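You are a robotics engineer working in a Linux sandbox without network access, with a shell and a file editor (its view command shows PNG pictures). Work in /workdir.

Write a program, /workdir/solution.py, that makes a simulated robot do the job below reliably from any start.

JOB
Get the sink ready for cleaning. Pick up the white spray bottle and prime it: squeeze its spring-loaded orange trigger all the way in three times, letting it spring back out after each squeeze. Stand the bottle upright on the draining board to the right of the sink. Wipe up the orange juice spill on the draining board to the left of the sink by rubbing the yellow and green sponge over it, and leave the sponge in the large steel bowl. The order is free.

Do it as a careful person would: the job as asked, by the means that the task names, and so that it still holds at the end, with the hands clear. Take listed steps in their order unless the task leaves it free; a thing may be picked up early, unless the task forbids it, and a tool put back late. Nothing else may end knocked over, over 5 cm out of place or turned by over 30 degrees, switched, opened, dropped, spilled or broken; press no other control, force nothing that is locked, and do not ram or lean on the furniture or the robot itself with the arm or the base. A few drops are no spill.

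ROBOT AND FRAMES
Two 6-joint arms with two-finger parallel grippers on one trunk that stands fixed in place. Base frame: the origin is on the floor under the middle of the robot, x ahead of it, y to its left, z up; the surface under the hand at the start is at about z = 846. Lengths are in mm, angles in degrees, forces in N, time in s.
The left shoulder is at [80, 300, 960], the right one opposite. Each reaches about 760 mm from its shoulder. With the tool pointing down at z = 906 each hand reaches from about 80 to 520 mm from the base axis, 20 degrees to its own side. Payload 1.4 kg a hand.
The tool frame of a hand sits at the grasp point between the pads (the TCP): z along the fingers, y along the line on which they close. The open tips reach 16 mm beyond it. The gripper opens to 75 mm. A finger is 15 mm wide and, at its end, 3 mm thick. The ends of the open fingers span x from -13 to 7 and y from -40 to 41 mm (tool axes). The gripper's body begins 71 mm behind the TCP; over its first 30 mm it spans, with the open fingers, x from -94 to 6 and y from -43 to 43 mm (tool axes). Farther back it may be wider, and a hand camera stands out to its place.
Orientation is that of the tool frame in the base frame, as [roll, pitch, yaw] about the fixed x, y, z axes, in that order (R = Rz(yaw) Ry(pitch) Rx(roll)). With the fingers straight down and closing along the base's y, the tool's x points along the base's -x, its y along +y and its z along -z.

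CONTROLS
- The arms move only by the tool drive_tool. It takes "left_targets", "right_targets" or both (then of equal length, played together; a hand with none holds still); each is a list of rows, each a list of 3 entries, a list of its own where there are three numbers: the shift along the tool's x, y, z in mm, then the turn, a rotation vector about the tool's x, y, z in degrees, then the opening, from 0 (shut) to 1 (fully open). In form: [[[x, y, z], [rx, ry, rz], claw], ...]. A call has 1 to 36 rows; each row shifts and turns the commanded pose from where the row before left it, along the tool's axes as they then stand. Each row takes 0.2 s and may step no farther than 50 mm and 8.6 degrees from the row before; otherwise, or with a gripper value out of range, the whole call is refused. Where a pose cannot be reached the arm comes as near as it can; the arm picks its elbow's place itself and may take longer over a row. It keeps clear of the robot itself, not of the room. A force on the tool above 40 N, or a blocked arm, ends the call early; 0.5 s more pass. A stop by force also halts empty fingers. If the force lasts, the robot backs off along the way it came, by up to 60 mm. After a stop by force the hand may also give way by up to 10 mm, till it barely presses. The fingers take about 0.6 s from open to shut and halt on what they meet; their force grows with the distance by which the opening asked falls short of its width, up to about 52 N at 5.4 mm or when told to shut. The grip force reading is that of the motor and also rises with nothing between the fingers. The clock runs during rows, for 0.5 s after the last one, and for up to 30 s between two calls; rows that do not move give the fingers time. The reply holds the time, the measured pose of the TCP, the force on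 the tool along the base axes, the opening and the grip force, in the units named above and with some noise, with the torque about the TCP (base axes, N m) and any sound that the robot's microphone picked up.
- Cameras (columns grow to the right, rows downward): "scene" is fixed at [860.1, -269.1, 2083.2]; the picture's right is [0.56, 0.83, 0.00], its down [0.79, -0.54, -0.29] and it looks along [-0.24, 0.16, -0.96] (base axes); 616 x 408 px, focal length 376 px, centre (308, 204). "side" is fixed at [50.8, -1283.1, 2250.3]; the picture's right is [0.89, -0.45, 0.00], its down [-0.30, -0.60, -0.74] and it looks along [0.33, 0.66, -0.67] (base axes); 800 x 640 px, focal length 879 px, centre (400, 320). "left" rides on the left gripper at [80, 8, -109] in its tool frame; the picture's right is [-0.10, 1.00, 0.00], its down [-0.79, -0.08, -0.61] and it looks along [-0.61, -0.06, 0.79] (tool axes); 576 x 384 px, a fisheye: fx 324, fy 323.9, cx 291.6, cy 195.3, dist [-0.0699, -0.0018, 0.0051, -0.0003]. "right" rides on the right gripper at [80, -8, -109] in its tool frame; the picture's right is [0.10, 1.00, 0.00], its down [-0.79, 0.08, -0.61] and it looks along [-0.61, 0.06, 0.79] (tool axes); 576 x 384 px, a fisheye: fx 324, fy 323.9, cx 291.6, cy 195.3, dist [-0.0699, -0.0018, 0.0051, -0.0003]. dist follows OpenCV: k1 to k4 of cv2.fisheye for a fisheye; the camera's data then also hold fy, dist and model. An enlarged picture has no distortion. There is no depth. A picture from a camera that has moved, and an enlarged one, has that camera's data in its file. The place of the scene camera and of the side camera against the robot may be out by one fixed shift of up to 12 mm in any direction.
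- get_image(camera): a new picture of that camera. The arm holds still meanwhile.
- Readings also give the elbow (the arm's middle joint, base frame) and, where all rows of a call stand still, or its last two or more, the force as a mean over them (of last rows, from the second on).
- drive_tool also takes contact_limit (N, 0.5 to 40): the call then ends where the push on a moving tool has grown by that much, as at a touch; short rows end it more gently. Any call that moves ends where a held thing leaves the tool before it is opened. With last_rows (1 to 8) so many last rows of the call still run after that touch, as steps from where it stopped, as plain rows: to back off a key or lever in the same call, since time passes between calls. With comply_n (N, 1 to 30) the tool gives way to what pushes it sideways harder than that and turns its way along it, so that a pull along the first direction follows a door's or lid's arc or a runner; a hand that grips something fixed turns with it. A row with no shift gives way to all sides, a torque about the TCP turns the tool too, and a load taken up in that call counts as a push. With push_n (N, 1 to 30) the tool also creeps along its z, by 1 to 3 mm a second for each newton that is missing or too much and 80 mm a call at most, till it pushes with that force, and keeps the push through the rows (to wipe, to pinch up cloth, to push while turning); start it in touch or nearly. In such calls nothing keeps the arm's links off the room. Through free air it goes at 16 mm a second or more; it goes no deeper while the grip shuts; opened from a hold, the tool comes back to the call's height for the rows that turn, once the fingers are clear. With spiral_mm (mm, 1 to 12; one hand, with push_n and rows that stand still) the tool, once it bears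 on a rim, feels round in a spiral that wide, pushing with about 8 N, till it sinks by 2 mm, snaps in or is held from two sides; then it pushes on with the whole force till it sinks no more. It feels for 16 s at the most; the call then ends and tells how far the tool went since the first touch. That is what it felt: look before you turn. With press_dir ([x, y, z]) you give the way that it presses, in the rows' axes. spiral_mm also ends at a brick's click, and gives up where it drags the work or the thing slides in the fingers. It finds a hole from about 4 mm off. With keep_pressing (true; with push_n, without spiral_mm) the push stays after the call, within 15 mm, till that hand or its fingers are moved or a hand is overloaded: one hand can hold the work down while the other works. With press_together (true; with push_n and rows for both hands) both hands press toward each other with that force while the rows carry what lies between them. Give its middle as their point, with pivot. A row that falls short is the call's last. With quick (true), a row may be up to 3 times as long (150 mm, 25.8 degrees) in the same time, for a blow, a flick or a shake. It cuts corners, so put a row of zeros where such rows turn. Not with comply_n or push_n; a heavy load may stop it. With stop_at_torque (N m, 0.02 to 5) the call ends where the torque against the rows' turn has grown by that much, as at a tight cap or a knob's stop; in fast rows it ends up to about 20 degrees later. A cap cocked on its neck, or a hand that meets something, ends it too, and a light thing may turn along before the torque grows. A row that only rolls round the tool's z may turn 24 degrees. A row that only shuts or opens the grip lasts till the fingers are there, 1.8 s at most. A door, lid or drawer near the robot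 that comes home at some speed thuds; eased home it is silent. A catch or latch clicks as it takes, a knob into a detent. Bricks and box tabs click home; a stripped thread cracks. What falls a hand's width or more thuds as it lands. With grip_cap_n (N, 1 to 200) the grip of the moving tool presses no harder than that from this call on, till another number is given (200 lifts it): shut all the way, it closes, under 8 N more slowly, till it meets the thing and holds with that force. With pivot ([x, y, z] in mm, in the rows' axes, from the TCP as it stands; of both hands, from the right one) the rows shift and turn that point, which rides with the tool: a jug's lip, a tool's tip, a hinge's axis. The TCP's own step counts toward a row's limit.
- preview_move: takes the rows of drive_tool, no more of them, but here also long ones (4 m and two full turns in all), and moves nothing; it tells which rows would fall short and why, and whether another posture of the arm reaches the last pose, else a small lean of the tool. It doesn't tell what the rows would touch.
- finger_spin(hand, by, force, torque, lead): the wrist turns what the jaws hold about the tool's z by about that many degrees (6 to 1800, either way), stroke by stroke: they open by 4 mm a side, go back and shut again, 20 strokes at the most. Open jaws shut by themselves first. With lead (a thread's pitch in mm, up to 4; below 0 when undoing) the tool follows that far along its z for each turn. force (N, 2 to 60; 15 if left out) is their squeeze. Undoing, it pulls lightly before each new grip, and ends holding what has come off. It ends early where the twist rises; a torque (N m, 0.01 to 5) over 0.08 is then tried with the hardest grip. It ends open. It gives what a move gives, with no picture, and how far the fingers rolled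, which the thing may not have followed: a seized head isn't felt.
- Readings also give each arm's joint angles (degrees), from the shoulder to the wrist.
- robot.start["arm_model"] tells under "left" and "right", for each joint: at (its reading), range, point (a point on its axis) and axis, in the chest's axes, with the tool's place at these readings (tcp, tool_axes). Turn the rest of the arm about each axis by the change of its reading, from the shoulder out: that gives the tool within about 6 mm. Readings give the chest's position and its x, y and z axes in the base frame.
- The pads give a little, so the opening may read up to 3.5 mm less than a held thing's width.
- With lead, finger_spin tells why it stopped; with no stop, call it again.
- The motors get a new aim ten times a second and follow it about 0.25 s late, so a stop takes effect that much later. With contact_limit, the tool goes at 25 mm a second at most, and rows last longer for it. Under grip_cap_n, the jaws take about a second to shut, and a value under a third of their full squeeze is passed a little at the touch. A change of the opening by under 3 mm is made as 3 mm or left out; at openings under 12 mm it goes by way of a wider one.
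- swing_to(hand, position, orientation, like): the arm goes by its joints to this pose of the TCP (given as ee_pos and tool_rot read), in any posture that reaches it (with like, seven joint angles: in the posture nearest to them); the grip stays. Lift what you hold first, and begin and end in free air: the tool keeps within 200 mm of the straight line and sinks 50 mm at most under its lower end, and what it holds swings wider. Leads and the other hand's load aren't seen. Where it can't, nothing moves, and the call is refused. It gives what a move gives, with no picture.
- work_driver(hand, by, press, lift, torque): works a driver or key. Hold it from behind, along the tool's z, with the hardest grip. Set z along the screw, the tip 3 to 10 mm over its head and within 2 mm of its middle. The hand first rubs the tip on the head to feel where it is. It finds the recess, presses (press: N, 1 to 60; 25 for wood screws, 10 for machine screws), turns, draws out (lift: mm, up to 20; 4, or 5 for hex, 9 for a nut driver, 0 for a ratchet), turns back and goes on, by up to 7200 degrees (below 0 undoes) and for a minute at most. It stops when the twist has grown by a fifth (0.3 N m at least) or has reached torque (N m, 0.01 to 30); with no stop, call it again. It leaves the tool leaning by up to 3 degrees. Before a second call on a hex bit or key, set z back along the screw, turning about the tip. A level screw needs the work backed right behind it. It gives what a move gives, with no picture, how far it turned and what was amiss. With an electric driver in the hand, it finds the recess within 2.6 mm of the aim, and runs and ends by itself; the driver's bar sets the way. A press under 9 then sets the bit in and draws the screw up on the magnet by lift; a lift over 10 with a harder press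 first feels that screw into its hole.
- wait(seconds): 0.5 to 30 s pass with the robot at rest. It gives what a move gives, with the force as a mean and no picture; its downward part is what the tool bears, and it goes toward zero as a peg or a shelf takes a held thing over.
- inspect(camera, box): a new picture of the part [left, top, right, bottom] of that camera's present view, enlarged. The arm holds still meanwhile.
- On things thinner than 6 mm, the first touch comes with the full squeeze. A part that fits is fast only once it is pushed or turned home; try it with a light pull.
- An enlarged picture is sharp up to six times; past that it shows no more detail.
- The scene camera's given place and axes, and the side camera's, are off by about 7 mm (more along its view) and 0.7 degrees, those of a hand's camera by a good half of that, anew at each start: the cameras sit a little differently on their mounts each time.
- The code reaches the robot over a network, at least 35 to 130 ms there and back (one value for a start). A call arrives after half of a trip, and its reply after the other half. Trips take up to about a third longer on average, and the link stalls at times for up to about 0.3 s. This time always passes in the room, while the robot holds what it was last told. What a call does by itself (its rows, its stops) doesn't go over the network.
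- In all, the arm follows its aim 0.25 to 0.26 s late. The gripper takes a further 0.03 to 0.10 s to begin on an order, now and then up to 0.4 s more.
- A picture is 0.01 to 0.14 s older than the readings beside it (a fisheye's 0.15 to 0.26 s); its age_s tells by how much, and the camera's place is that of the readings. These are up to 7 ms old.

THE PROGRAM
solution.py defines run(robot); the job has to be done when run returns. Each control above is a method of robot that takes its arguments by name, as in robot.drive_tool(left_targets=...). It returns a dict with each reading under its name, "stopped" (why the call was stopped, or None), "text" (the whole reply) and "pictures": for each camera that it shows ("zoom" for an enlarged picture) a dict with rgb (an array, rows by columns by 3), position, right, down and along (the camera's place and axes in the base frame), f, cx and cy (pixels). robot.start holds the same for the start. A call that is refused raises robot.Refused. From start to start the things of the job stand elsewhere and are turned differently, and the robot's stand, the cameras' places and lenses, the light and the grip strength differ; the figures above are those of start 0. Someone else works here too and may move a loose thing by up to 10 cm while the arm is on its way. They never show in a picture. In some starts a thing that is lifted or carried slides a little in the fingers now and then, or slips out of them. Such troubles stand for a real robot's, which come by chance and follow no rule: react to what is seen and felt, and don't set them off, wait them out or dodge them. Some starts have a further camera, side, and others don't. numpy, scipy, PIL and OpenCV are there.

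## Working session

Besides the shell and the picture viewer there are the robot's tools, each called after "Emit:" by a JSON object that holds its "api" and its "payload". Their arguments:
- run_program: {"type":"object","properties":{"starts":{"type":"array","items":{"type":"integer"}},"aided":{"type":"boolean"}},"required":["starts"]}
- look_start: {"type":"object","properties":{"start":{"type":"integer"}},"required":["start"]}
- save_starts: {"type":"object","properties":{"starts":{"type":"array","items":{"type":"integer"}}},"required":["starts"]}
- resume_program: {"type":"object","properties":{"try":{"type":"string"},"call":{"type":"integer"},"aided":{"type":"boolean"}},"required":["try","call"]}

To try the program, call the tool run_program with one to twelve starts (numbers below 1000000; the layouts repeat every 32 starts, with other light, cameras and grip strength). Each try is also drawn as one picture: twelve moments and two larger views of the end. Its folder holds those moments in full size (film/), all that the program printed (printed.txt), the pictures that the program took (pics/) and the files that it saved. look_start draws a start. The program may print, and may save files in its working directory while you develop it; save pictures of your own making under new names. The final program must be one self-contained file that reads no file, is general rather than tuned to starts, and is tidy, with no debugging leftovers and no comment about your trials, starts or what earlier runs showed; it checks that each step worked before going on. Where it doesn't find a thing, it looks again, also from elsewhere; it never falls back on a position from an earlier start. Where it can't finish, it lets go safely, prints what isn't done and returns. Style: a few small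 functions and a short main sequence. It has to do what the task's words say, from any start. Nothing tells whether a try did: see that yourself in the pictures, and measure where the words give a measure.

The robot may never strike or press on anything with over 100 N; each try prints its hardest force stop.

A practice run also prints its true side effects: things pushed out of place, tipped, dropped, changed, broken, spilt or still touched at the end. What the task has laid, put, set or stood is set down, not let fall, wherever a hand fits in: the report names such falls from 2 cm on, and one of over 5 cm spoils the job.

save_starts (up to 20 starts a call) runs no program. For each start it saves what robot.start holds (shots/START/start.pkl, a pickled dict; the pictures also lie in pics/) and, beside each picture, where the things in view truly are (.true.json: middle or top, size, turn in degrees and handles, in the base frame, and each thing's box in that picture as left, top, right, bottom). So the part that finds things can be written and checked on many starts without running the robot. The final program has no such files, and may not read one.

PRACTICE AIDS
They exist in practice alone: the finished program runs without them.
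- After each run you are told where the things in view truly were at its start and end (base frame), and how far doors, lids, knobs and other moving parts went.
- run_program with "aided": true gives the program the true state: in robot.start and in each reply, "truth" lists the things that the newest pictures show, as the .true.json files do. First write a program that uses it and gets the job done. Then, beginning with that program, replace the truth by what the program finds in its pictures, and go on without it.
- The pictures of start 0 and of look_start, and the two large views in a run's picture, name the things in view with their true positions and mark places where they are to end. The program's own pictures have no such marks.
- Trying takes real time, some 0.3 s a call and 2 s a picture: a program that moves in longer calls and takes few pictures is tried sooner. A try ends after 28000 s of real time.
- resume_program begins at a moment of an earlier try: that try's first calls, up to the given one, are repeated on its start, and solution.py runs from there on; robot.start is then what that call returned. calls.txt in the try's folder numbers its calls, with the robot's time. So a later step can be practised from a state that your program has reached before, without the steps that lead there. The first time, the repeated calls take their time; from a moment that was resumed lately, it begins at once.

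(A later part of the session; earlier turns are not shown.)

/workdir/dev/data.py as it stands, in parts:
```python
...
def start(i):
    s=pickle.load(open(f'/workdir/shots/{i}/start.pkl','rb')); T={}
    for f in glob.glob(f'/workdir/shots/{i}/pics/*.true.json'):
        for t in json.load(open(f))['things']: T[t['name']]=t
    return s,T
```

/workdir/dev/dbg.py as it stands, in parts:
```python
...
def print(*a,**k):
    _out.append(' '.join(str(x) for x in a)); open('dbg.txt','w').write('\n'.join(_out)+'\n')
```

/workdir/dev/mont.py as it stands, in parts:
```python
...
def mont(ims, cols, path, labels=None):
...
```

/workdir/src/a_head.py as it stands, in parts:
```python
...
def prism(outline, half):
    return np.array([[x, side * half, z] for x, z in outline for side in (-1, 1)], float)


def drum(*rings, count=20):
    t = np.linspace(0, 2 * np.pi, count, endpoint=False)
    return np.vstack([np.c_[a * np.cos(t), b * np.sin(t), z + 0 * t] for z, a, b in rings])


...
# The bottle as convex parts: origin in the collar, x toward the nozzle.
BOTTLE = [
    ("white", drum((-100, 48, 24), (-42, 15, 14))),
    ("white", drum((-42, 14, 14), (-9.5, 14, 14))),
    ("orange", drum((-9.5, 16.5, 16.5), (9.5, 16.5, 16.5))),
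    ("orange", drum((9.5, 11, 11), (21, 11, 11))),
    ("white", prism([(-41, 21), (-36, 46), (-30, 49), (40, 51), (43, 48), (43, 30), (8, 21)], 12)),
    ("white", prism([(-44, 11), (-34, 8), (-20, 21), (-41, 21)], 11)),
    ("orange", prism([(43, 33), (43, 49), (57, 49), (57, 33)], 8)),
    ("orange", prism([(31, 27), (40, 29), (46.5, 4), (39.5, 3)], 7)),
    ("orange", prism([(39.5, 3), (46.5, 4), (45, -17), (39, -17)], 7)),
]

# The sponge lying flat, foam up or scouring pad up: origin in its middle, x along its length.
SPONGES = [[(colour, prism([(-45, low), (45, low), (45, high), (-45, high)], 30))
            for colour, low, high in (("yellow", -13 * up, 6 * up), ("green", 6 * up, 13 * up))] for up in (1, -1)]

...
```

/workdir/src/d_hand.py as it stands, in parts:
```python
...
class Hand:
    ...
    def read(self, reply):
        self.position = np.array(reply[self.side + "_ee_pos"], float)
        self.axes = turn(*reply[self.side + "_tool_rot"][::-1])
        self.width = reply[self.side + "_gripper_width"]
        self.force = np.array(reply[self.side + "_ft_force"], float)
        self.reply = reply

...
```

```bash
cd /workdir; cat dev/e3.py; echo ------; cat dev/e4.py; echo -----; cat dev/t.py; cat dev/data.py dev/mont.py; cat runs/005_start10/dbg.txt | head -100
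```

```text
def refit(hand,p,yaw,tag):
    pic=hand.look(); view=close_up(pic,p,80,2.5); maps=bottle_colours(view['rgb'])
    o=maps['orange']>0; m=np.isin(draw(view,BOTTLE,p,turn(yaw)),[3,4,7,8,9])
    d=(np.array(ndimage.center_of_mass(o))-ndimage.center_of_mass(m))/2.5
    s,P,A=fit_shape(view,BOTTLE,maps,p+d[1]*view['right']+d[0]*view['down'],turn(yaw))
    print(tag,'fit',round(s),P,bearing(A[:,0]).round(1),A[:,2]*57,'in tool',(P-hand.position)@hand.axes)
    note(tag,pic=pic,im=overlay(view,BOTTLE,P,A),P=P,A=A,hp=hand.position,ha=hand.axes)
    return P,A
def zoom(robot,p,tag,h=60):
    for cam in('side','scene'):
        if cam in robot.start['pictures']:
            pic=robot.start['pictures'][cam]; u,v=project(pic,p); k=h*pic['f']/879*1800/np.linalg.norm(p-pic['position'])
            r=robot.inspect(camera=cam,box=[int(u-k),int(v-k),int(u+k),int(v+k)]); note(tag,im=r['pictures']['zoom']['rgb'])
def run(robot):
    L=Hand(robot,'left'); R=Hand(robot,'right'); T=truth(robot.start)
    P=np.array(T['spray bottle']['centre'])+[0,0,85]; yaw=wrap(T['spray bottle']['yaw']+180)
    board=np.array(T['right draining board']['top'])
    L.shift([-70,0,30]); L.go((np.array([330,300,1020]),aim(0,60)))
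    R.go((R.position+[-20,0,60],R.axes),(np.array([350,-250,1030]),aim(20,45)))
    A=turn(yaw)
    for back in (90,40,0):
        G=A@aim(0,40); g=P+A@[0,0,36]
        print('slack',slack('right',g,G))
        R.settle(g-back*G[:,2],G,within=4)
        P,A=refit(R,P,bearing(A[:,0]),'R%d'%back)
    R.grip(0); refit(R,P,bearing(A[:,0]),'shut')
    print(R.robot.wait(seconds=1)['right_mean force'])
    p0,R0=R.position,R.axes
    R.shift(UP*50,step=15); print(R.robot.wait(seconds=1)['right_mean force'])
    A=turn(38); G=aim(38,40); g=np.array([board[0]-70,board[1]+385,1055])
    R.go((g,G),step=20); P=g-[0,0,36]
    P,A=refit(R,P,38,'held')
    print(truth(robot.wait(seconds=.5)).get('spray bottle'))
    for back in (110,50,0):
        G=A@aim(-90,5); g=P+A@[15,5,-8]
        print('slack',slack('left',g,G))
        L.settle(g-back*G[:,2],G,within=4 if back>60 else 2)
        P,A=refit(L,P,bearing(A[:,0]),'L%d'%back)
    zoom(robot,P,'pinch')
    for cap in (3,6,10,15,25):
        L.grip(0,cap); r=robot.get_image(camera='left'); print(cap,truth(r).get('spray bottle trigger',{}).get('now'))
        if cap==25: refit(L,P,bearing(A[:,0]),'squeezed')
        L.grip(1);  r=robot.get_image(camera='left'); print(truth(r).get('spray bottle trigger',{}).get('now'))
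    refit(L,P,bearing(A[:,0]),'after')
    L.shift(-L.axes[:,2]*100,step=20); L.go((np.array([330,300,1020]),aim(0,60)))
    R.read(L.reply)
    up=np.array([R.position[0],R.position[1],1140]); over=np.array([board[0]-110,board[1]+20,1140])
    G=aim(10,40); print('slack',slack('right',up,R.axes),slack('right',over,G))
    R.go((up,R.axes),(over,G),step=20)
    R.shift(-UP*70,step=10,contact_limit=8)
    zoom(robot,R.position-UP*130,'down',90)
    R.grip(1); R.shift(-R.axes[:,2]*100,step=20)
    zoom(robot,R.position-UP*130,'end',110)
------
def run(robot):
    L=Hand(robot,'left'); R=Hand(robot,'right')
    L.go((L.position+[-60,0,25],L.axes),(np.array([280,300,1020]),aim(0,60)))
    R.go((R.position+[-20,0,60],R.axes),(np.array([280,-300,1020]),aim(0,60)))
    R.read(R.reply); L.read(R.reply)
    pic=picture(robot,'scene'); sink,sc=find_sink([pic]); note('scene',pic=pic,sink=sink,sc=sc); sink[2]=0
    L.go((sink+[-250,400,990],aim(5,70))); L.calibrate(); note('sponge',pic=L.look(),hp=L.position,ha=L.axes,le=L.lens_error)
    L.go((sink+[-230,400,1150],aim(5,40))); L.calibrate(); note('bowl',pic=L.look(),hp=L.position,ha=L.axes,le=L.lens_error)
    L.go((sink+[-190,130,1060],aim(-30,50))); L.calibrate(); note('lb',pic=L.look(),hp=L.position,ha=L.axes,le=L.lens_error)
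    L.go((np.array([280,300,1020]),aim(0,60)))
    R.calibrate(); le=R.lens_error
    R.go((sink+[-190,-110,1060],aim(30,50))); R.calibrate(); note('rb',pic=R.look(),hp=R.position,ha=R.axes,le=R.lens_error,le0=le)
-----
import pickle,sys,time,glob,os; sys.path.insert(0,'dev')
exec(''.join(open(f).read() for f in sorted(glob.glob('src/[a-e]_*.py'))))
from mont import mont
from data import start
np.set_printoptions(precision=1,suppress=True,linewidth=150)
def overlay(view,parts,P,A):
    c=draw(view,parts,P,A); im=view['rgb'].copy(); im[cv2.morphologyEx(c,cv2.MORPH_GRADIENT,np.ones((2,2)))>0]=[255,0,255]; return im
ims=[]
for i in (1,2,4,6,8,9):
    L=dict(pickle.load(open(f'runs/007_start{i}/log.pkl','rb'))); s,T=start(i); sink=L['scene']['sink']*[1,1,0]
    b=np.array(T['spray bottle']['centre'])+[0,0,85]; y=T['spray bottle']['yaw']+180
    for k in('lb','rb'):
        t0=time.time(); F=find_bottle(L[k]['pic'],sink+[0,10,922])
        print(i,k,[(round(s),P-b,round(wrap(bearing(A[:,0])-y))) for s,P,A in F],round(time.time()-t0,1))
        s,P,A=F[0]; ims.append(overlay(close_up(L[k]['pic'],P,80,1.5),BOTTLE,P,A))
    pic=L['sponge']['pic']; t0=time.time(); (s,P,A,parts),=find_sponge(pic,sink+[-180,400,876])
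    C=np.array(T['sponge']['corners']); e=np.roll(C,1,0)-C; y=bearing(e[np.argmax(np.hypot(e[:,0],e[:,1]))])
    print(i,'sponge',round(s),P-T['sponge']['centre'],round(wrap(2*(bearing(A[:,0])-y))/2),round(time.time()-t0,1)); ims.append(overlay(close_up(pic,P,80,1.5),parts,P,A))
    pic=L['bowl']['pic']; t0=time.time(); B,s=find_bowl(pic,sink+[60,410,992]); bt=np.array(T['large steel bowl']['centre'])+[0,0,73]
    B2,s2=find_bowl(L['scene']['pic'],sink+[60,410,992])
    print(i,'bowl',round(s,2),B[:3]-bt,B[3:]*57,round(time.time()-t0,1),'scene',round(s2,2),B2[:3]-bt)
    im=pic['rgb'].copy(); ring=drum((0,203,203),count=60); ring[:,2]+=ring[:,:2]@B[3:]
    for u,v in project(pic,ring+B[:3]): cv2.circle(im,(int(u),int(v)),1,(255,0,255),-1)
    ims.append(cv2.resize(im[0:200,100:460][::-1,::-1],None,fx=.67,fy=.67,interpolation=cv2.INTER_AREA))
mont(ims,8,'dev/m.png')
import pickle, json, glob, numpy as np
def start(i):
    s=pickle.load(open(f'/workdir/shots/{i}/start.pkl','rb')); T={}
    for f in glob.glob(f'/workdir/shots/{i}/pics/*.true.json'):
        for t in json.load(open(f))['things']: T[t['name']]=t
    return s,T
import pickle, sys, numpy as np, cv2
def mont(ims, cols, path, labels=None):
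    h=max(i.shape[0] for i in ims); w=max(i.shape[1] for i in ims)
    rows=(len(ims)+cols-1)//cols
    M=np.zeros((rows*h,cols*w,3),np.uint8)
    for k,i in enumerate(ims):
        i=np.ascontiguousarray(i).copy()
        if labels: cv2.putText(i,str(labels[k]),(5,20),0,0.7,(255,0,0),2)
        M[k//cols*h:k//cols*h+i.shape[0],k%cols*w:k%cols*w+i.shape[1]]=i
    cv2.imwrite(path,M[...,::-1])
if __name__=='__main__':
    cam=sys.argv[1]; ids=eval(sys.argv[2])
    mont([pickle.load(open(f'shots/{i}/start.pkl','rb'))['pictures'][cam]['rgb'] for i in ids],3,sys.argv[3],list(ids))cat: runs/005_start10/dbg.txt: No such file or directory
```

View /workdir/start0/pics/000_scene.png

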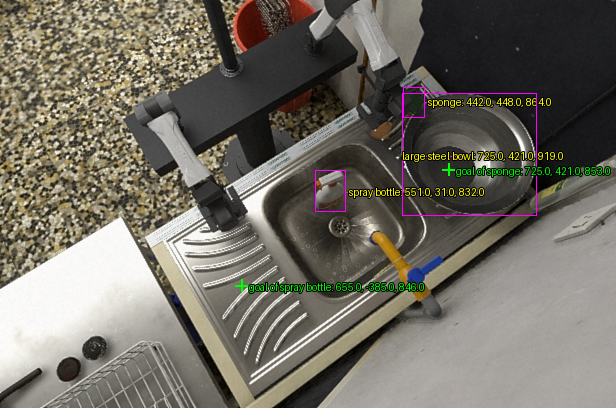

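View /workdir/start0/pics/000_side.png

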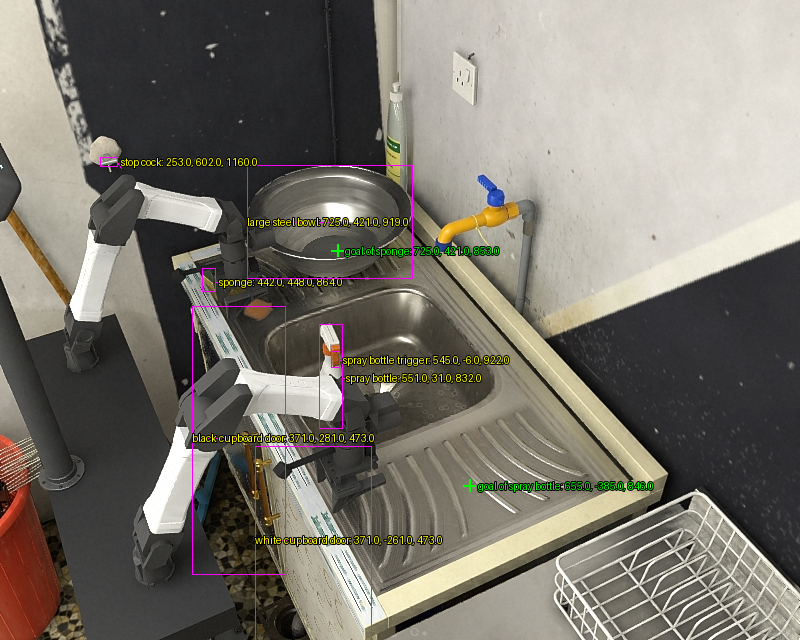

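```bash
cd /workdir; ls runs/005_start10; cat runs/005_start10/printed.txt | cut -c1-220 | head -120; cat dev/refine.py | head -60
```

```text
calls.txt
film
film.png
log.pkl
pics
printed.txt
solution.py
  l t1.7 n4 p[330.5 303.2 913.9] e[59.  89.4 59. ] w75.0 g0.0 f[ 3.5  0.4 -0.2]   
  l t3.4 n6 p[ 325.1  300.7 1022.3] e[ 0.3 60.2  0.2] w75.0 g0.0 f[ 0.6 -0.3  2. ]   
  r t6.1 n10 p[ 349.2 -252.3 1031.7] e[19.3 45.3  0. ] w75.0 g0.0 f[ 2.4 -1.3  0.5]   
slack 51.86295950281419
  r t9.6 n15 p[ 530.5  -48.8 1012.1] e[40.8 39.2 -0.3] w75.0 g0.1 f[-5.3 -2.2 -1.9]   
R90 fit -133 [597.5  10.1 907.6] 39.2 [ 1.2 -1.3 57. ] in tool [ 24.6   1.  135.2]
slack 36.16944419096234
  r t13.3 n5 p[573.2  -9.  971.7] e[41.7 40.1  2.6] w75.0 g0.0 f[ 0.5 -0.9 -1.3]   
R40 fit 13 [589.8   6.6 913.5] 38.9 [ 1.3 -1.4 57. ] in tool [29.9 -0.7 54.9]
slack 42.01952852664823
  r t16.1 n3 p[589.1   4.3 948.9] e[40.7 40.6  2.5] w75.0 g0.2 f[-6.4 -4.  -0.7]   
R0 fit 173 [588.    6.6 915. ] 39.5 [ 1.2 -1.3 57. ] in tool [25.4  1.3 22.6]
  r t18.2 n2 p[589.1   4.6 949. ] e[40.4 40.5  2.3] w24.1 g49.9 f[-2.1 -1.6  0.6] {'grip_cap_n': 200}  
shut fit 181 [589.6   8.  914. ] 39.6 [ 0.5 -0.6 57. ] in tool [25.   1.3 24.7]
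[-2.51, -1.69, 0.85]
  r t22.2 n5 p[579.2  -2.7 952.9] e[41.2 46.9  3.9] w23.9 g50.1 f[-6.6 -3.9 -9.6]   
[-6.86, -3.93, -8.93]
  r t25.8 n7 p[ 525.8   -3.5 1028.4] e[38.5 44.5  0.7] w23.9 g50.3 f[14.4  7.9 -1.8]   
held fit 353 [525.2  -2.3 995.9] 38.9 [ 0.4 -0.5 57. ] in tool [23.   1.1 23. ]
{'name': 'spray bottle', 'centre': [513.0, -16.0, 908.0], 'size': [111.0, 58.0, 270.0], 'yaw': -140.0, 'tilt': 4, 'foot_top_z': [770.0, 1047.0]}
slack 45.35125058613771
  l t32.1 n20 p[466.3  98.8 997.4] e[-50.7   5.9  -0. ] w75.0 g0.1 f[-3.3  1.1 -0.1]   
L110 fit 427 [ 506.3  -23.  1006.9] 39.2 [-0.3 -0.2 57. ] in tool [-21.7 -46.2 118. ]
slack 45.228738120655315
  l t34.6 n5 p[ 483.    26.5 1007.1] e[-51.6   4.4   0.9] w75.0 g0.0 f[-2.3  2.1  0. ]   
  l t35.5 n2 p[ 484.6   27.9 1005.2] e[-50.9   4.7   0.6] w75.0 g0.0 f[0.9 1.5 0.7]   
  l t36.5 n2 p[ 485.    28.4 1004.9] e[-50.6   4.8   0.5] w75.0 g0.1 f[ 0.5 -0.2  0.8]   
  l t37.5 n2 p[ 483.7   28.7 1002.5] e[-50.6   5.    0.3] w75.0 g0.0 f[ 1.  -0.3  0.9]   
L50 fit -14 [ 509.8  -22.  1007. ] 47.8 [ 3.2  2.  56.9] in tool [ -9.4 -12.   55.2]
slack 45.748900661223374
  l t39.8 n4 p[509.3  -5.4 993.4] e[-42.9   6.6  -4. ] w75.0 g0.1 f[-4.2  4.9  0.2]   
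  l t40.7 n2 p[512.5  -7.2 994.2] e[-42.9   7.4  -4.1] w75.0 g0.0 f[-5.8  4.4  0.4]   
  l t41.7 n2 p[513.9  -8.  994.3] e[-42.7   6.7  -3.9] w75.0 g0.1 f[-7.1  5.9 -0.8]   
  l t42.6 n2 p[515.6  -8.3 995.1] e[-42.6   6.6  -3.8] w75.0 g0.0 f[-7.1  5.   0. ]   
L0 fit -381 [ 538.1  -48.5 1015.4] 57.5 [ 4.7  3.9 56.7] in tool [-24.1 -16.   41.2]
  l t47.9 n2 p[512.4 -14.3 997.9] e[-44.2   5.9  -3.8] w32.6 g4.9 f[-5.5  1.8  1.4] {'grip_cap_n': 3}  
3 -0.0
  l t49.2 n2 p[521.   -2.5 995.9] e[-41.9   6.3  -4.1] w74.8 g0.1 f[-4.7  5.9 -0.7] {'grip_cap_n': 200}  
-0.0
  l t53.5 n2 p[513.5 -14.3 998.4] e[-44.2   5.8  -4.1] w32.4 g5.4 f[-4.3  4.   0.2] {'grip_cap_n': 6}  
6 -0.0
  l t54.7 n2 p[520.1  -4.8 996.7] e[-41.9   6.2  -3.7] w74.8 g0.1 f[-4.5  4.5 -0.4] {'grip_cap_n': 200}  
-0.0
  l t58.5 n2 p[514.  -14.  998.8] e[-44.    5.7  -3.9] w32.2 g7.2 f[-6.1  2.9 -0.4] {'grip_cap_n': 10}  
10 -0.0
  l t59.7 n2 p[520.2  -5.6 996.2] e[-41.9   6.3  -3.5] w74.8 g0.1 f[-4.2  4.   0.3] {'grip_cap_n': 200}  
-0.0
  l t63.9 n2 p[514.2 -14.3 998.1] e[-43.9   5.7  -3.9] w32.0 g15.1 f[-5.7  2.6  1. ] {'grip_cap_n': 15}  
15 -0.0
  l t65.1 n2 p[519.1  -6.3 993.9] e[-42.2   6.9  -4.3] w75.0 g0.1 f[-2.1  3.6  0.6] {'grip_cap_n': 200}  
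-0.0
  l t68.1 n2 p[514.6 -13.7 997.5] e[-43.9   6.   -3.4] w32.0 g24.0 f[-4.2  2.4 -0.3] {'grip_cap_n': 25}  
25 -0.0
squeezed fit 0 [ 35004.4 -33540.1  36011.3] 84.3 [ 0.  0. 57.] in tool [-39755.1  -2643.4  44182.4]
  l t70.3 n2 p[521.3  -3.5 993.8] e[-41.5   6.8  -3.6] w74.9 g0.1 f[-3.   3.8  0. ] {'grip_cap_n': 200}  
-0.0
after fit -682 [ 545.9  -49.5 1029.2] 63.4 [ 4.3  3.5 56.7] in tool [-39.8 -20.7  44.3]
  l t73.0 n7 p[ 449.7   54.9 1009.6] e[-41.3   4.9  -3.4] w75.0 g0.1 f[ 3.2 -1.6  0.7]   
  l t75.8 n11 p[ 329.9  299.5 1017.8] e[-1.9 59.3 -1.5] w75.0 g0.0 f[-2.  -1.  -2.2]   
slack -25.797185328674686 33.352933471634074
  r t77.3 n26 p[ 516.7  -12.  1115.3] e[37.6 43.2 -0.2] w23.9 g49.7 f[-1.4 -0.9 -7.9]   
  r t78.3 n9 p[ 505.4  -19.4 1071.2] e[38.7 52.3  1.2] w23.9 g50.0 f[ 0.1 -0.5 -6.3] {'contact_limit': 8} stopped in row 1 (right hand): the force on the tool changed by as much as was asked; the commanded pose now lies 
  r t79.8 n2 p[ 517.   -12.6 1110.6] e[37.6 43.8 -0.3] w75.0 g0.0 f[2.8 1.4 1.4] {'grip_cap_n': 200}  ['heardthud']
  r t81.6 n6 p[ 462.3  -54.2 1175. ] e[37.5 43.8 -0.1] w75.0 g0.2 f[ 0.7  1.2 -1.8]   
import pickle,sys,time,glob,os; sys.path.insert(0,'dev')
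exec(''.join(open(f).read() for f in sorted(glob.glob('src/[a-e]_*.py'))))
from mont import mont
from data import start
np.set_printoptions(precision=1,suppress=True,linewidth=150)
def overlay(view,parts,P,A):
    c=draw(view,parts,P,A); im=view['rgb'].copy(); im[cv2.morphologyEx(c,cv2.MORPH_GRADIENT,np.ones((2,2)))>0]=[255,0,255]; return im
D=dict(ch=9.5,nr=14,nz=-38,sa=48,sb=26,ma=18,mb=16,mz=-48,st=11,hb=21,hw=12.3,b0=-41,b1=-36,b1z=46,b2=-30,b2z=49,f1=40,f1z=51,f2=43,f2z=48,f3z=30,k=8,t0=-44,t0z=11,t1=-34,t1z=8,t2=-20,tw=11,
 n0=33,n1=49,n2=57,nw=8,ra=31,rb=40,rc=46.5,rd=39.5,rz=4,re=45,rf=39,rt=-17,rw=7)
def model(d):
    g=type('o',(),d)
    return [("white", drum((-100,g.sa,g.sb),(g.mz,g.ma,g.mb))),("white", drum((g.mz,g.ma,g.mb),(g.nz,g.nr,g.nr))),("white", drum((g.nz,g.nr,g.nr),(-g.ch,g.nr,g.nr))),
    ("orange", drum((-g.ch, 16.4, 16.4), (g.ch, 16.4, 16.4))),("orange", drum((g.ch,g.st,g.st), (g.hb,g.st,g.st))),
    ("white", prism([(g.b0,g.hb),(g.b1,g.b1z),(g.b2,g.b2z),(g.f1,g.f1z),(g.f2,g.f2z),(g.f2,g.f3z),(g.k,g.hb)],g.hw)),
    ("white", prism([(g.t0,g.t0z),(g.t1,g.t1z),(g.t2,g.hb),(g.b0,g.hb)],g.tw)),
    ("orange", prism([(g.f2,g.n0),(g.f2,g.n1),(g.n2,g.n1),(g.n2,g.n0)],g.nw)),
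    ("orange", prism([(g.ra,g.f3z-3),(g.rb,g.f3z-1),(g.rc,g.rz),(g.rd,g.rz-1)],g.rw)),
    ("orange", prism([(g.rd,g.rz-1),(g.rc,g.rz),(g.re,g.rt),(g.rf,g.rt)],g.rw))]
V=[]
def add(pic,p,yaw):
    if 'seen' not in pic: pic['seen']=np.pad(np.ones((382,574),np.float32),1)
    s,P,A,_=search_shape(pic,[model(D)],bottle_colours,p,[yaw]); v=close_up(pic,P,75,4); V.append([v,bottle_colours(v),contours(v),P,A,p])
for t,r in pickle.load(open('runs/003_start0/log.pkl','rb'))[2:8]: add(list(r['pictures'].values())[0],np.array([551,31,922.]),-98)
for t,k in pickle.load(open('runs/005_start10/log.pkl','rb')):
    if t in('R90','R40','R0'): add(k['pic'],k['P'],41)
    if t in('L110',): add(k['pic'],k['P'],40)
for i,k in((1,'rb'),(2,'lb'),(6,'rb'),(8,'lb'),(8,'rb'),(9,'rb'),(9,'lb'),(2,'rb')):
    L=dict(pickle.load(open(f'runs/007_start{i}/log.pkl','rb'))); s,T=start(i); add(L[k]['pic'],np.array(T['spray bottle']['centre'])+[0,0,85],T['spray bottle']['yaw']+180)
def total(d):
    m=model(d); return sum(agreement(v,m,c,o,P,A) for v,c,o,P,A,_ in V)
for it in range(6):
    m=model(D)
    for x in V:
        v,c,o,P,A,_=x; B=np.array([v['right'],v['down'],3*v['along']])
        pose=lambda w:(P+w[:3]@B,Rotation.from_rotvec(w[3:]*1.5,degrees=True).as_matrix()@A)
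        w=descend(lambda w:-agreement(v,m,c,o,*pose(w))+1*(57*np.linalg.norm(pose(w)[1][:2,2]))**2,6,(1,),200); x[3],x[4]=pose(w)
    best=total(D)
    for k in D:
        for st in (1,-1,.4,-.4):
            for rep in range(4):
                d=dict(D); d[k]+=st; t=total(d)
                if t>best+1: best=t; D=d
                else: break
    print(it,best,flush=True)
print({k:round(v,1) for k,v in D.items()})
for v,c,o,P,A,p in V: print(round((P-p)@v['along']),round(np.linalg.norm(P-v['position'])),end=' | ')
mont([cv2.resize(overlay(v,model(D),P,A),(300,300),interpolation=cv2.INTER_AREA) for v,c,o,P,A,_ in V],6,'dev/m.png')
```

```bash
cd /workdir; python3 - <<'E'
import sys; sys.path.insert(0,'dev')
from data import start
import numpy as np, json
s,T=start(0)
for k,v in T.items(): print(k, json.dumps(v)[:500])
print(s['text'][:1500])
for i in list(range(31)):
    s,T=start(i)
    b=T['right draining board']['top']; S=np.array([b[0],b[1]+385])
    sp=T.get('sponge'); bo=T['spray bottle']
    C=np.array(sp['corners']); e=np.roll(C,1,0)-C; v=e[np.argmax(np.hypot(e[:,0],e[:,1]))]; y=(np.degrees(np.arctan2(v[1],v[0]))+90)%180-90
    print(i,S,'bottle',np.array(bo['centre'][:2]),np.array(bo['centre'][:2])-S,'noz',round((bo['yaw']+360)%360-180),'sponge',np.array(sp['centre'][:2])-S,round(y),'bowl',np.array(T['large steel bowl']['centre'][:2])-S,'side' in s['pictures'])
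E
```

```text
spray bottle {"name": "spray bottle", "centre": [551.0, 31.0, 832.0], "size": [111.0, 58.0, 270.0], "yaw": 82.0, "tilt": 0, "foot_top_z": [697.0, 967.0], "box": [-18, 210, 175, 429]}
spray bottle trigger {"name": "spray bottle trigger", "centre": [545.0, -6.0, 922.0], "handles": [[544.0, -13.0, 917.0]], "moves": "turns", "axis": [0.99, -0.15, 0.0], "pivot": [546.0, -2.0, 945.0], "now": -0.0, "shut_open": [0.0, 20.0], "box": [13, 309, 52, 363]}
right draining board {"name": "right draining board", "top": [655.0, -385.0, 846.0], "size": [250.0, 440.0], "yaw": -90.0}
sponge {"name": "sponge", "centre": [442.0, 448.0, 864.0], "corners": [[494.0, 432.0, 875.0], [477.0, 489.0, 876.0], [390.0, 464.0, 852.0], [408.0, 406.0, 851.0]], "top_z": 881.0, "box": [463, 113, 565, 276]}
large steel bowl {"name": "large steel bowl", "centre": [725.0, 421.0, 919.0], "size": [407.0, 407.0, 145.0], "yaw": -90.0, "tilt": 0, "foot_top_z": [846.0, 992.0], "box": [372, 282, 607, 462]}
black cupboard door {"name": "black cupboard door", "centre": [371.0, 281.0, 473.0], "handles": [[337.0, 52.0, 605.0]], "moves": "turns", "axis": [0.0, 0.0, -1.0], "pivot": [365.0, 548.0, 470.0], "now": 0.0, "shut_open": [0.0, 92.0], "box": [45, 27, 524, 100]}
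white cupboard door {"name": "white cupboard door", "centre": [371.0, -261.0, 473.0], "handles": [[337.0, -32.0, 600.0]], "moves": "turns", "axis": [0.0, 0.0, 1.0], "pivot": [365.0, -532.0, 470.0], "now": 0.0, "shut_open": [0.0, 110.0], "box": [-43, 22, 177, 151]}
stop cock {"name": "stop cock", "centre": [253.0, 602.0, 1160.0], "handles": [[253.0, 599.0, 1160.0]], "moves": "turns", "axis": [0.0, -1.0, 0.0], "pivot": [253.0, 610.0, 1160.0], "now": 90.0, "shut_open": [0.0, 90.0]}
time: 0.0
left_ee_pos: [397.4, 302.6, 886.0]
left_tool_rot: [179.8, 0.2, -180.0]
left_ft_force: [-0.8, 0.4, 0.2]
left_ft_torque: [0.01, 0.02, 0.02]
left_gripper_width: 75.0
left_gripper_force: 0.1
left_joint angles: [-0.3, 26.6, 0.0, 93.2, 60.0, 90.2, -0.3]
left_elbow: [198.1, 301.1, 1195.9]
right_ee_pos: [398.1, -301.1, 884.5]
right_tool_rot: [179.6, 0.2, 180.0]
right_ft_force: [0.6, 0.3, -0.5]
right_ft_torque: [-0.01, 0.01, 0.03]
right_gripper_width: 75.0
right_gripper_force: 0.1
right_joint angles: [-0.3, 26.8, 0.0, 93.2, 59.8, 89.6, -0.3]
right_elbow: [199.0, -301.2, 1195.8]
chest position: [0.3, -0.0, 959.9]
chest axes: [[1.0, 0.0, 0.0], [0.0, 1.0, 0.0], [0.0, 0.0, 1.0]]
0 [655.   0.] bottle [551.  31.] [-104.   31.] noz -98 sponge [-213.  448.] 16 bowl [ 70. 421.] True
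1 [605. -50.] bottle [457.   8.] [-148.   58.] noz -90 sponge [-229.  413.] 89 bowl [ 70. 421.] True
2 [605.  50.] bottle [462. 108.] [-143.   58.] noz 60 sponge [-192.  496.] 76 bowl [ 70. 421.] True
3 [605.   0.] bottle [501.  66.] [-104.   66.] noz -3 sponge [-192.  464.] 73 bowl [ 70. 421.] True
4 [655.  50.] bottle [692. 110.] [37. 60.] noz 21 sponge [-220.  506.] -87 bowl [ 55. 427.] True
5 [655.  50.] bottle [696.  38.] [ 41. -12.] noz -125 sponge [-209.  420.] 86 bowl [ 70. 421.] True
6 [605. -50.] bottle [580. -54.] [-25.  -4.] noz -42 sponge [-208.  493.] 66 bowl [ 70. 421.] True
7 [605.  50.] bottle [639.  94.] [34. 44.] noz 159 sponge [-208.  517.] -81 bowl [ 70. 421.] True
8 [655. 100.] bottle [620. 104.] [-35.   4.] noz -152 sponge [-188.  426.] -82 bowl [ 70. 421.] True
9 [605. 100.] bottle [499.  27.] [-106.  -73.] noz -91 sponge [-210.  499.] -60 bowl [ 70. 421.] True
10 [605.   0.] bottle [583.  -5.] [-22.  -5.] noz 41 sponge [-207.  461.] 44 bowl [ 70. 421.] True
11 [605. -50.] bottle [509.  14.] [-96.  64.] noz 84 sponge [-195.  500.] -77 bowl [ 70. 421.] True
12 [655.  50.] bottle [569.  69.] [-86.  19.] noz 71 sponge [-202.  511.] -24 bowl [ 70. 421.] True
13 [655.  50.] bottle [629. 137.] [-26.  87.] noz -148 sponge [-223.  465.] -79 bowl [ 70. 421.] True
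14 [605.  50.] bottle [555.  -3.] [-50. -53.] noz -154 sponge [-205.  459.] -12 bowl [ 70. 421.] True
15 [605.  50.] bottle [499. 104.] [-106.   54.] noz -128 sponge [-211.  412.] 7 bowl [ 65. 427.] True
16 [605. 100.] bottle [602. 108.] [-3.  8.] noz 174 sponge [-207.  499.] -8 bowl [ 70. 421.] True
17 [605.  50.] bottle [522.  44.] [-83.  -6.] noz -76 sponge [-216.  435.] -75 bowl [ 70. 421.] True
18 [605.  50.] bottle [536. -34.] [-69. -84.] noz -174 sponge [-199.  411.] 36 bowl [ 70. 421.] True
19 [655.  50.] bottle [647. -44.] [ -8. -94.] noz 79 sponge [-219.  413.] -88 bowl [ 70. 421.] True
20 [655.   0.] bottle [559.   3.] [-96.   3.] noz -76 sponge [-210.  423.] -11 bowl [ 70. 421.] True
21 [605. -50.] bottle [ 576. -117.] [-29. -67.] noz 43 sponge [-212.  451.] -54 bowl [ 70. 421.] True
22 [605.  50.] bottle [568.  -7.] [-37. -57.] noz -37 sponge [-200.  465.] -13 bowl [ 70. 421.] True
23 [605.  50.] bottle [564.   7.] [-41. -43.] noz 60 sponge [-205.  459.] 38 bowl [ 70. 421.] True
24 [605.  50.] bottle [516.  32.] [-89. -18.] noz 48 sponge [-199.  499.] -1 bowl [ 70. 421.] False
25 [605. 100.] bottle [556.  34.] [-49. -66.] noz 153 sponge [-208.  488.] 39 bowl [ 70. 421.] True
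26 [605.  50.] bottle [618. -67.] [  13. -117.] noz -79 sponge [-196.  505.] 67 bowl [ 70. 421.] True
27 [655.  50.] bottle [708.  28.] [ 53. -22.] noz 176 sponge [-206.  502.] 67 bowl [ 70. 421.] True
28 [605.  50.] bottle [514. 108.] [-91.  58.] noz 58 sponge [-207.  501.] 26 bowl [ 70. 421.] False
29 [655.  50.] bottle [559. -40.] [-96. -90.] noz -40 sponge [-216.  498.] -50 bowl [ 70. 421.] True
30 [605. -50.] bottle [ 589. -129.] [-16. -79.] noz -28 sponge [-211.  472.] 39 bowl [ 70. 421.] True
```

```bash
cd /workdir; tail -12 runs/005_start10/calls.txt | cut -c1-400; grep -h "stopped" runs/00*/printed.txt | cut -c1-700 | head; python3 - <<'E'
import pickle
for d in ('003_start0','004_start0'):
    L=pickle.load(open(f'/workdir/runs/{d}/log.pkl','rb'))
    seen=set()
    for t,r in L:
        if isinstance(r,dict) and 'text' in r:
            tx=[l for l in r['text'].split('\n') if not l.startswith(('left_','right_','time','chest'))]
            key=tuple(x[:25] for x in tx)
            if key not in seen: seen.add(key); print(d,t,tx, list(r.keys()))
E
cat dev/kin.py dev/ik2.py | head -120
```

```text
52 70.4 s get_image
53 70.4 s get_image
54 73.0 s drive_tool
55 75.8 s drive_tool
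56 77.3 s drive_tool
57 78.3 s drive_tool
58 78.3 s inspect
59 78.4 s inspect
60 79.8 s drive_tool
61 81.6 s drive_tool
62 81.6 s inspect
63 81.7 s inspect
['stopped', 'text', 'time', 'left_ee_pos', 'left_tool_rot', 'left_ft_force', 'left_mean force', 'left_ft_torque', 'left_gripper_width', 'left_gripper_force', 'left_joint angles', 'left_elbow', 'right_ee_pos', 'right_tool_rot', 'right_ft_force', 'right_mean force', 'right_ft_torque', 'right_gripper_width', 'right_gripper_force', 'right_joint angles', 'right_elbow', "right joints allow a turn about the tool's z of", 'chest position', 'chest axes', 'truth', 'pictures'] []
  r t78.3 n9 p[ 505.4  -19.4 1071.2] e[38.7 52.3  1.2] w23.9 g50.0 f[ 0.1 -0.5 -6.3] {'contact_limit': 8} stopped in row 1 (right hand): the force on the tool changed by as much as was asked; the commanded pose now lies on the row's line, as far along as the tool got 
003_start0 L0 ['taken'] ['stopped', 'text', 'taken', 'truth', 'pictures']
003_start0 side ['3.76 times; it has an f, cx and cy of its own'] ['stopped', 'text', '3.76 times; it has an f, cx and cy of its own', 'truth', 'pictures']
004_start0 y1 ['4.92 times; it has an f, cx and cy of its own'] ['stopped', 'text', '4.92 times; it has an f, cx and cy of its own', 'pictures']
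004_start0 bowl ['3.56 times; it has an f, cx and cy of its own'] ['stopped', 'text', '3.56 times; it has an f, cx and cy of its own', 'pictures']
004_start0 bowl ['taken'] ['stopped', 'text', 'taken', 'pictures']
004_start0 bowl ['2.61 times; it has an f, cx and cy of its own'] ['stopped', 'text', '2.61 times; it has an f, cx and cy of its own', 'pictures']
import numpy as np, pickle
from scipy.spatial.transform import Rotation as Rot
from scipy.optimize import least_squares
S0=pickle.load(open('/workdir/shots/0/start.pkl','rb'))
def aim(az,pitch,roll=0):
    "tool pointing toward azimuth az, pitched down by pitch"
    base=np.array([[0,0,1.],[0,1,0],[-1,0,0]])  # x down, y left, z ahead
    return Rot.from_euler('ZYX',[az,pitch,roll],degrees=True).as_matrix()@base
class Arm:
    def __init__(s,side,start=S0):
        m=start['arm_model'][side]; s.m=m
        s.idx=[0,1,3,4,5,6]
        s.at=np.array(m['at'])[s.idx]; s.rng=np.array(m['range'])[s.idx]
        c=np.array(start['chest position'])
        s.pt=np.array(m['point'])[s.idx]+c; s.ax=np.array(m['axis'])[s.idx]
        s.tcp=np.array(m['tcp'])+c; s.R=np.array(m['tool_axes']).T
    def fk(s,q,full=False):
        R=np.eye(3); t=np.zeros(3); P=[]
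        for a,p,d in zip(s.ax,s.pt,np.radians(q-s.at)):
            P.append(R@p+t)
            r=Rot.from_rotvec(a*d).as_matrix()
            t=t+R@(p-r@p); R=R@r
        return (R@s.tcp+t,R@s.R,np.array(P)) if full else (R@s.tcp+t,R@s.R)
    def ik(s,p,R,q0=None):
        def f(q):
            a,b=s.fk(q); return np.r_[a-p,200*Rot.from_matrix(b@R.T).as_rotvec()]
        q0=s.at if q0 is None else q0
        r=least_squares(f,np.clip(q0,s.rng[:,0]+.1,s.rng[:,1]-.1),bounds=(s.rng[:,0],s.rng[:,1]),max_nfev=60)
        return r.x,np.linalg.norm(r.fun)
if __name__=='__main__':
    A=Arm('right'); np.set_printoptions(precision=0,suppress=True,linewidth=150)
    print(aim(0,90))
    for z in (870,900,1000,1100):
      for pitch in (0,15,30,45,60,75,90):
        ok=[r for r in range(150,820,10) if A.ik(np.array([60+r,-300,z]),aim(0,pitch))[1]<2]
        print(z,pitch,ok[:1],ok[-1:], A.ik(np.array([60+ok[-1],-300,z]),aim(0,pitch))[0] if ok else '')
import numpy as np, sys
sys.path.insert(0,'/workdir/dev')
from kin import Arm, aim, Rot
def joints(side,p,R):
    "p (...,3), R (...,3,3) -> q (...,6), margin"
    s=1 if side=='left' else -1
    x,z=R[...,0],R[...,2]
    w=p-43.6*x-166.5*z-[60,300*s,960]
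    az=np.arctan2(w[...,1],w[...,0])
    out=np.stack([np.cos(az),np.sin(az),0*az],-1); n=np.stack([-np.sin(az),np.cos(az),0*az],-1)
    a,b,c=(z*out).sum(-1),-z[...,2],(z*n).sum(-1)
    link=np.arctan2(b,a); yaw=np.arcsin(np.clip(c,-1,1))
    a5=np.sin(link)[...,None]*-out-np.cos(link)[...,None]*np.array([0,0,1.])
    roll=np.arctan2(-(a5*R[...,1]).sum(-1),(a5*x).sum(-1))
    r=np.hypot(w[...,0],w[...,1])-20-74*np.cos(link); h=w[...,2]+74*np.sin(link)
    d=np.hypot(r,h); U,F=264.,252.3
    up=np.arctan2(h,r)+np.arccos(np.clip((U*U+d*d-F*F)/(2*U*d),-1,1))
    bend=np.pi-np.arccos(np.clip((U*U+F*F-d*d)/(2*U*F),-1,1))
    fore=up-bend
    q=np.degrees(np.stack([-s*az,np.pi/2-up,bend+np.radians(13.8),link+fore-np.radians(13.8),np.pi/2+s*yaw,-s*roll],-1))
    return q,U+F-d
if __name__=='__main__':
    np.set_printoptions(precision=1,suppress=True,linewidth=150)
    for side in('left','right'):
        A=Arm(side)
        for q in ([10,30,80,40,70,30],[-30,60,40,-20,130,-70]):
            p,R=A.fk(np.array(q,float)); print(q,*joints(side,p,R))
```

```bash
cd /workdir; python3 - <<'E'
import re
s=open('src/a_head.py').read()
a=s.index('BOTTLE = ['); b=s.index('# The sponge lying')
s=s[:a]+'''BOTTLE = [
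    ("white", drum((-100, 48, 26), (-48.5, 18.5, 18.5))),
    ("white", drum((-48.5, 18.5, 18.5), (-36, 14, 14))),
    ("white", drum((-36, 14, 14), (-9.5, 14, 14))),
    ("orange", drum((-9.5, 16.4, 16.4), (9.5, 16.4, 16.4))),
    ("orange", drum((9.5, 11, 11), (21, 11, 11))),
    ("white", prism([(-38, 21), (-32.5, 42.5), (-25, 49.5), (40, 51.5), (43, 49), (43, 31), (9, 21)], 12.3)),
    ("white", prism([(-42, 11), (-34, 8.5), (-14.5, 21), (-38, 21)], 11.6)),
    ("orange", prism([(43, 35), (43, 49), (57.5, 49), (57.5, 35)], 7.6)),
    ("orange", prism([(31.5, 28), (39, 30), (46, 4.5), (39.5, 3.5)], 6.6)),
    ("orange", prism([(39.5, 3.5), (46, 4.5), (44, -17.5), (38.5, -17.5)], 6.6)),
]
COLLAR = 220.0  # the collar's height over the bottle's foot

'''+s[b:]
s+='''
# Balls that cover the hand: x, y, z of the tool and radius.
HAND = np.array([(87, 0, -120, 24), (50, 0, -122, 10), (15, 0, -122, 10), (-44, 0, -120, 32), (-44, 0, -170, 36),
                 (-85, 0, -170, 34), (-44, 0, -235, 36)]
                + [(x, side * y, z, r) for side in (-1, 1)
                   for x, y, z, r in ((-14, 44, -72, 23), (-45, 44, -72, 23), (-76, 44, -72, 23), (-25, 46, -38, 14))], float)

# The sink, from the middle of its basin at the height of the draining boards.
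BASIN_DEPTH = 151.0
LEFT_WALL = 605.0
'''
open('src/a_head.py','w').write(s)
E
python3 - <<'E'
import pickle,numpy as np,sys
sys.path.insert(0,'/workdir/dev')
from data import start
from scipy.spatial.transform import Rotation as R
np.set_printoptions(precision=2,suppress=True,linewidth=150)
for i in range(4):
    s,T=start(i)
    for side in ('left','right'):
        p=s['pictures'][side]; A=R.from_euler('xyz',s[side+'_tool_rot'],degrees=True).as_matrix()
        print(i,side,(np.array(p['position'])-s[side+'_ee_pos'])@A,np.array(p['along'])@A,np.array(p['right'])@A,p['f'],type(p['position']),[k for k in p if k!='rgb'])
E
```

```text
0 left [  80.42    8.58 -109.35] [-0.61 -0.06  0.79] [-0.1  1.  -0. ] 324.0 <class 'numpy.ndarray'> ['position', 'right', 'down', 'along', 'f', 'cx', 'cy', 'fy', 'dist', 'model', 'age_s']
0 right [  81.41   -7.73 -110.74] [-0.61  0.06  0.79] [ 0.1  1.  -0. ] 324.0 <class 'numpy.ndarray'> ['position', 'right', 'down', 'along', 'f', 'cx', 'cy', 'fy', 'dist', 'model', 'age_s']
1 left [  80.32    7.58 -109.46] [-0.61 -0.06  0.79] [-0.1  1.  -0. ] 324.0 <class 'numpy.ndarray'> ['position', 'right', 'down', 'along', 'f', 'cx', 'cy', 'fy', 'dist', 'model', 'age_s']
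1 right [  78.7    -8.55 -109.34] [-0.61  0.06  0.79] [ 0.1  1.  -0. ] 324.0 <class 'numpy.ndarray'> ['position', 'right', 'down', 'along', 'f', 'cx', 'cy', 'fy', 'dist', 'model', 'age_s']
2 left [  80.64    7.09 -109.58] [-0.61 -0.06  0.79] [-0.1  1.  -0. ] 324.0 <class 'numpy.ndarray'> ['position', 'right', 'down', 'along', 'f', 'cx', 'cy', 'fy', 'dist', 'model', 'age_s']
2 right [  80.19   -8.78 -110.64] [-0.61  0.06  0.79] [0.1 1.  0. ] 324.0 <class 'numpy.ndarray'> ['position', 'right', 'down', 'along', 'f', 'cx', 'cy', 'fy', 'dist', 'model', 'age_s']
3 left [  79.51    8.13 -109.36] [-0.61 -0.06  0.79] [-0.1  1.   0. ] 324.0 <class 'numpy.ndarray'> ['position', 'right', 'down', 'along', 'f', 'cx', 'cy', 'fy', 'dist', 'model', 'age_s']
3 right [  80.24   -6.99 -110.61] [-0.61  0.06  0.79] [0.1 1.  0. ] 324.0 <class 'numpy.ndarray'> ['position', 'right', 'down', 'along', 'f', 'cx', 'cy', 'fy', 'dist', 'model', 'age_s']
```

```bash
cd /workdir; python3 - <<'E'
import pickle,sys,cv2; sys.path.insert(0,'dev')
from mont import mont
ims=[]
for i in (1,2,4,6,8,9):
    L=dict(pickle.load(open(f'runs/007_start{i}/log.pkl','rb')))
    ims.append(L['bowl']['pic']['rgb'][::-1,::-1]); 
mont(ims,3,'dev/m.png')
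ims=[]
for i in (1,2,4,6,8,9):
    L=dict(pickle.load(open(f'runs/007_start{i}/log.pkl','rb')))
    ims.append(L['sponge']['pic']['rgb'][::-1,::-1]); 
mont(ims,3,'dev/m1.png')
E
```

```text
(no output)
```

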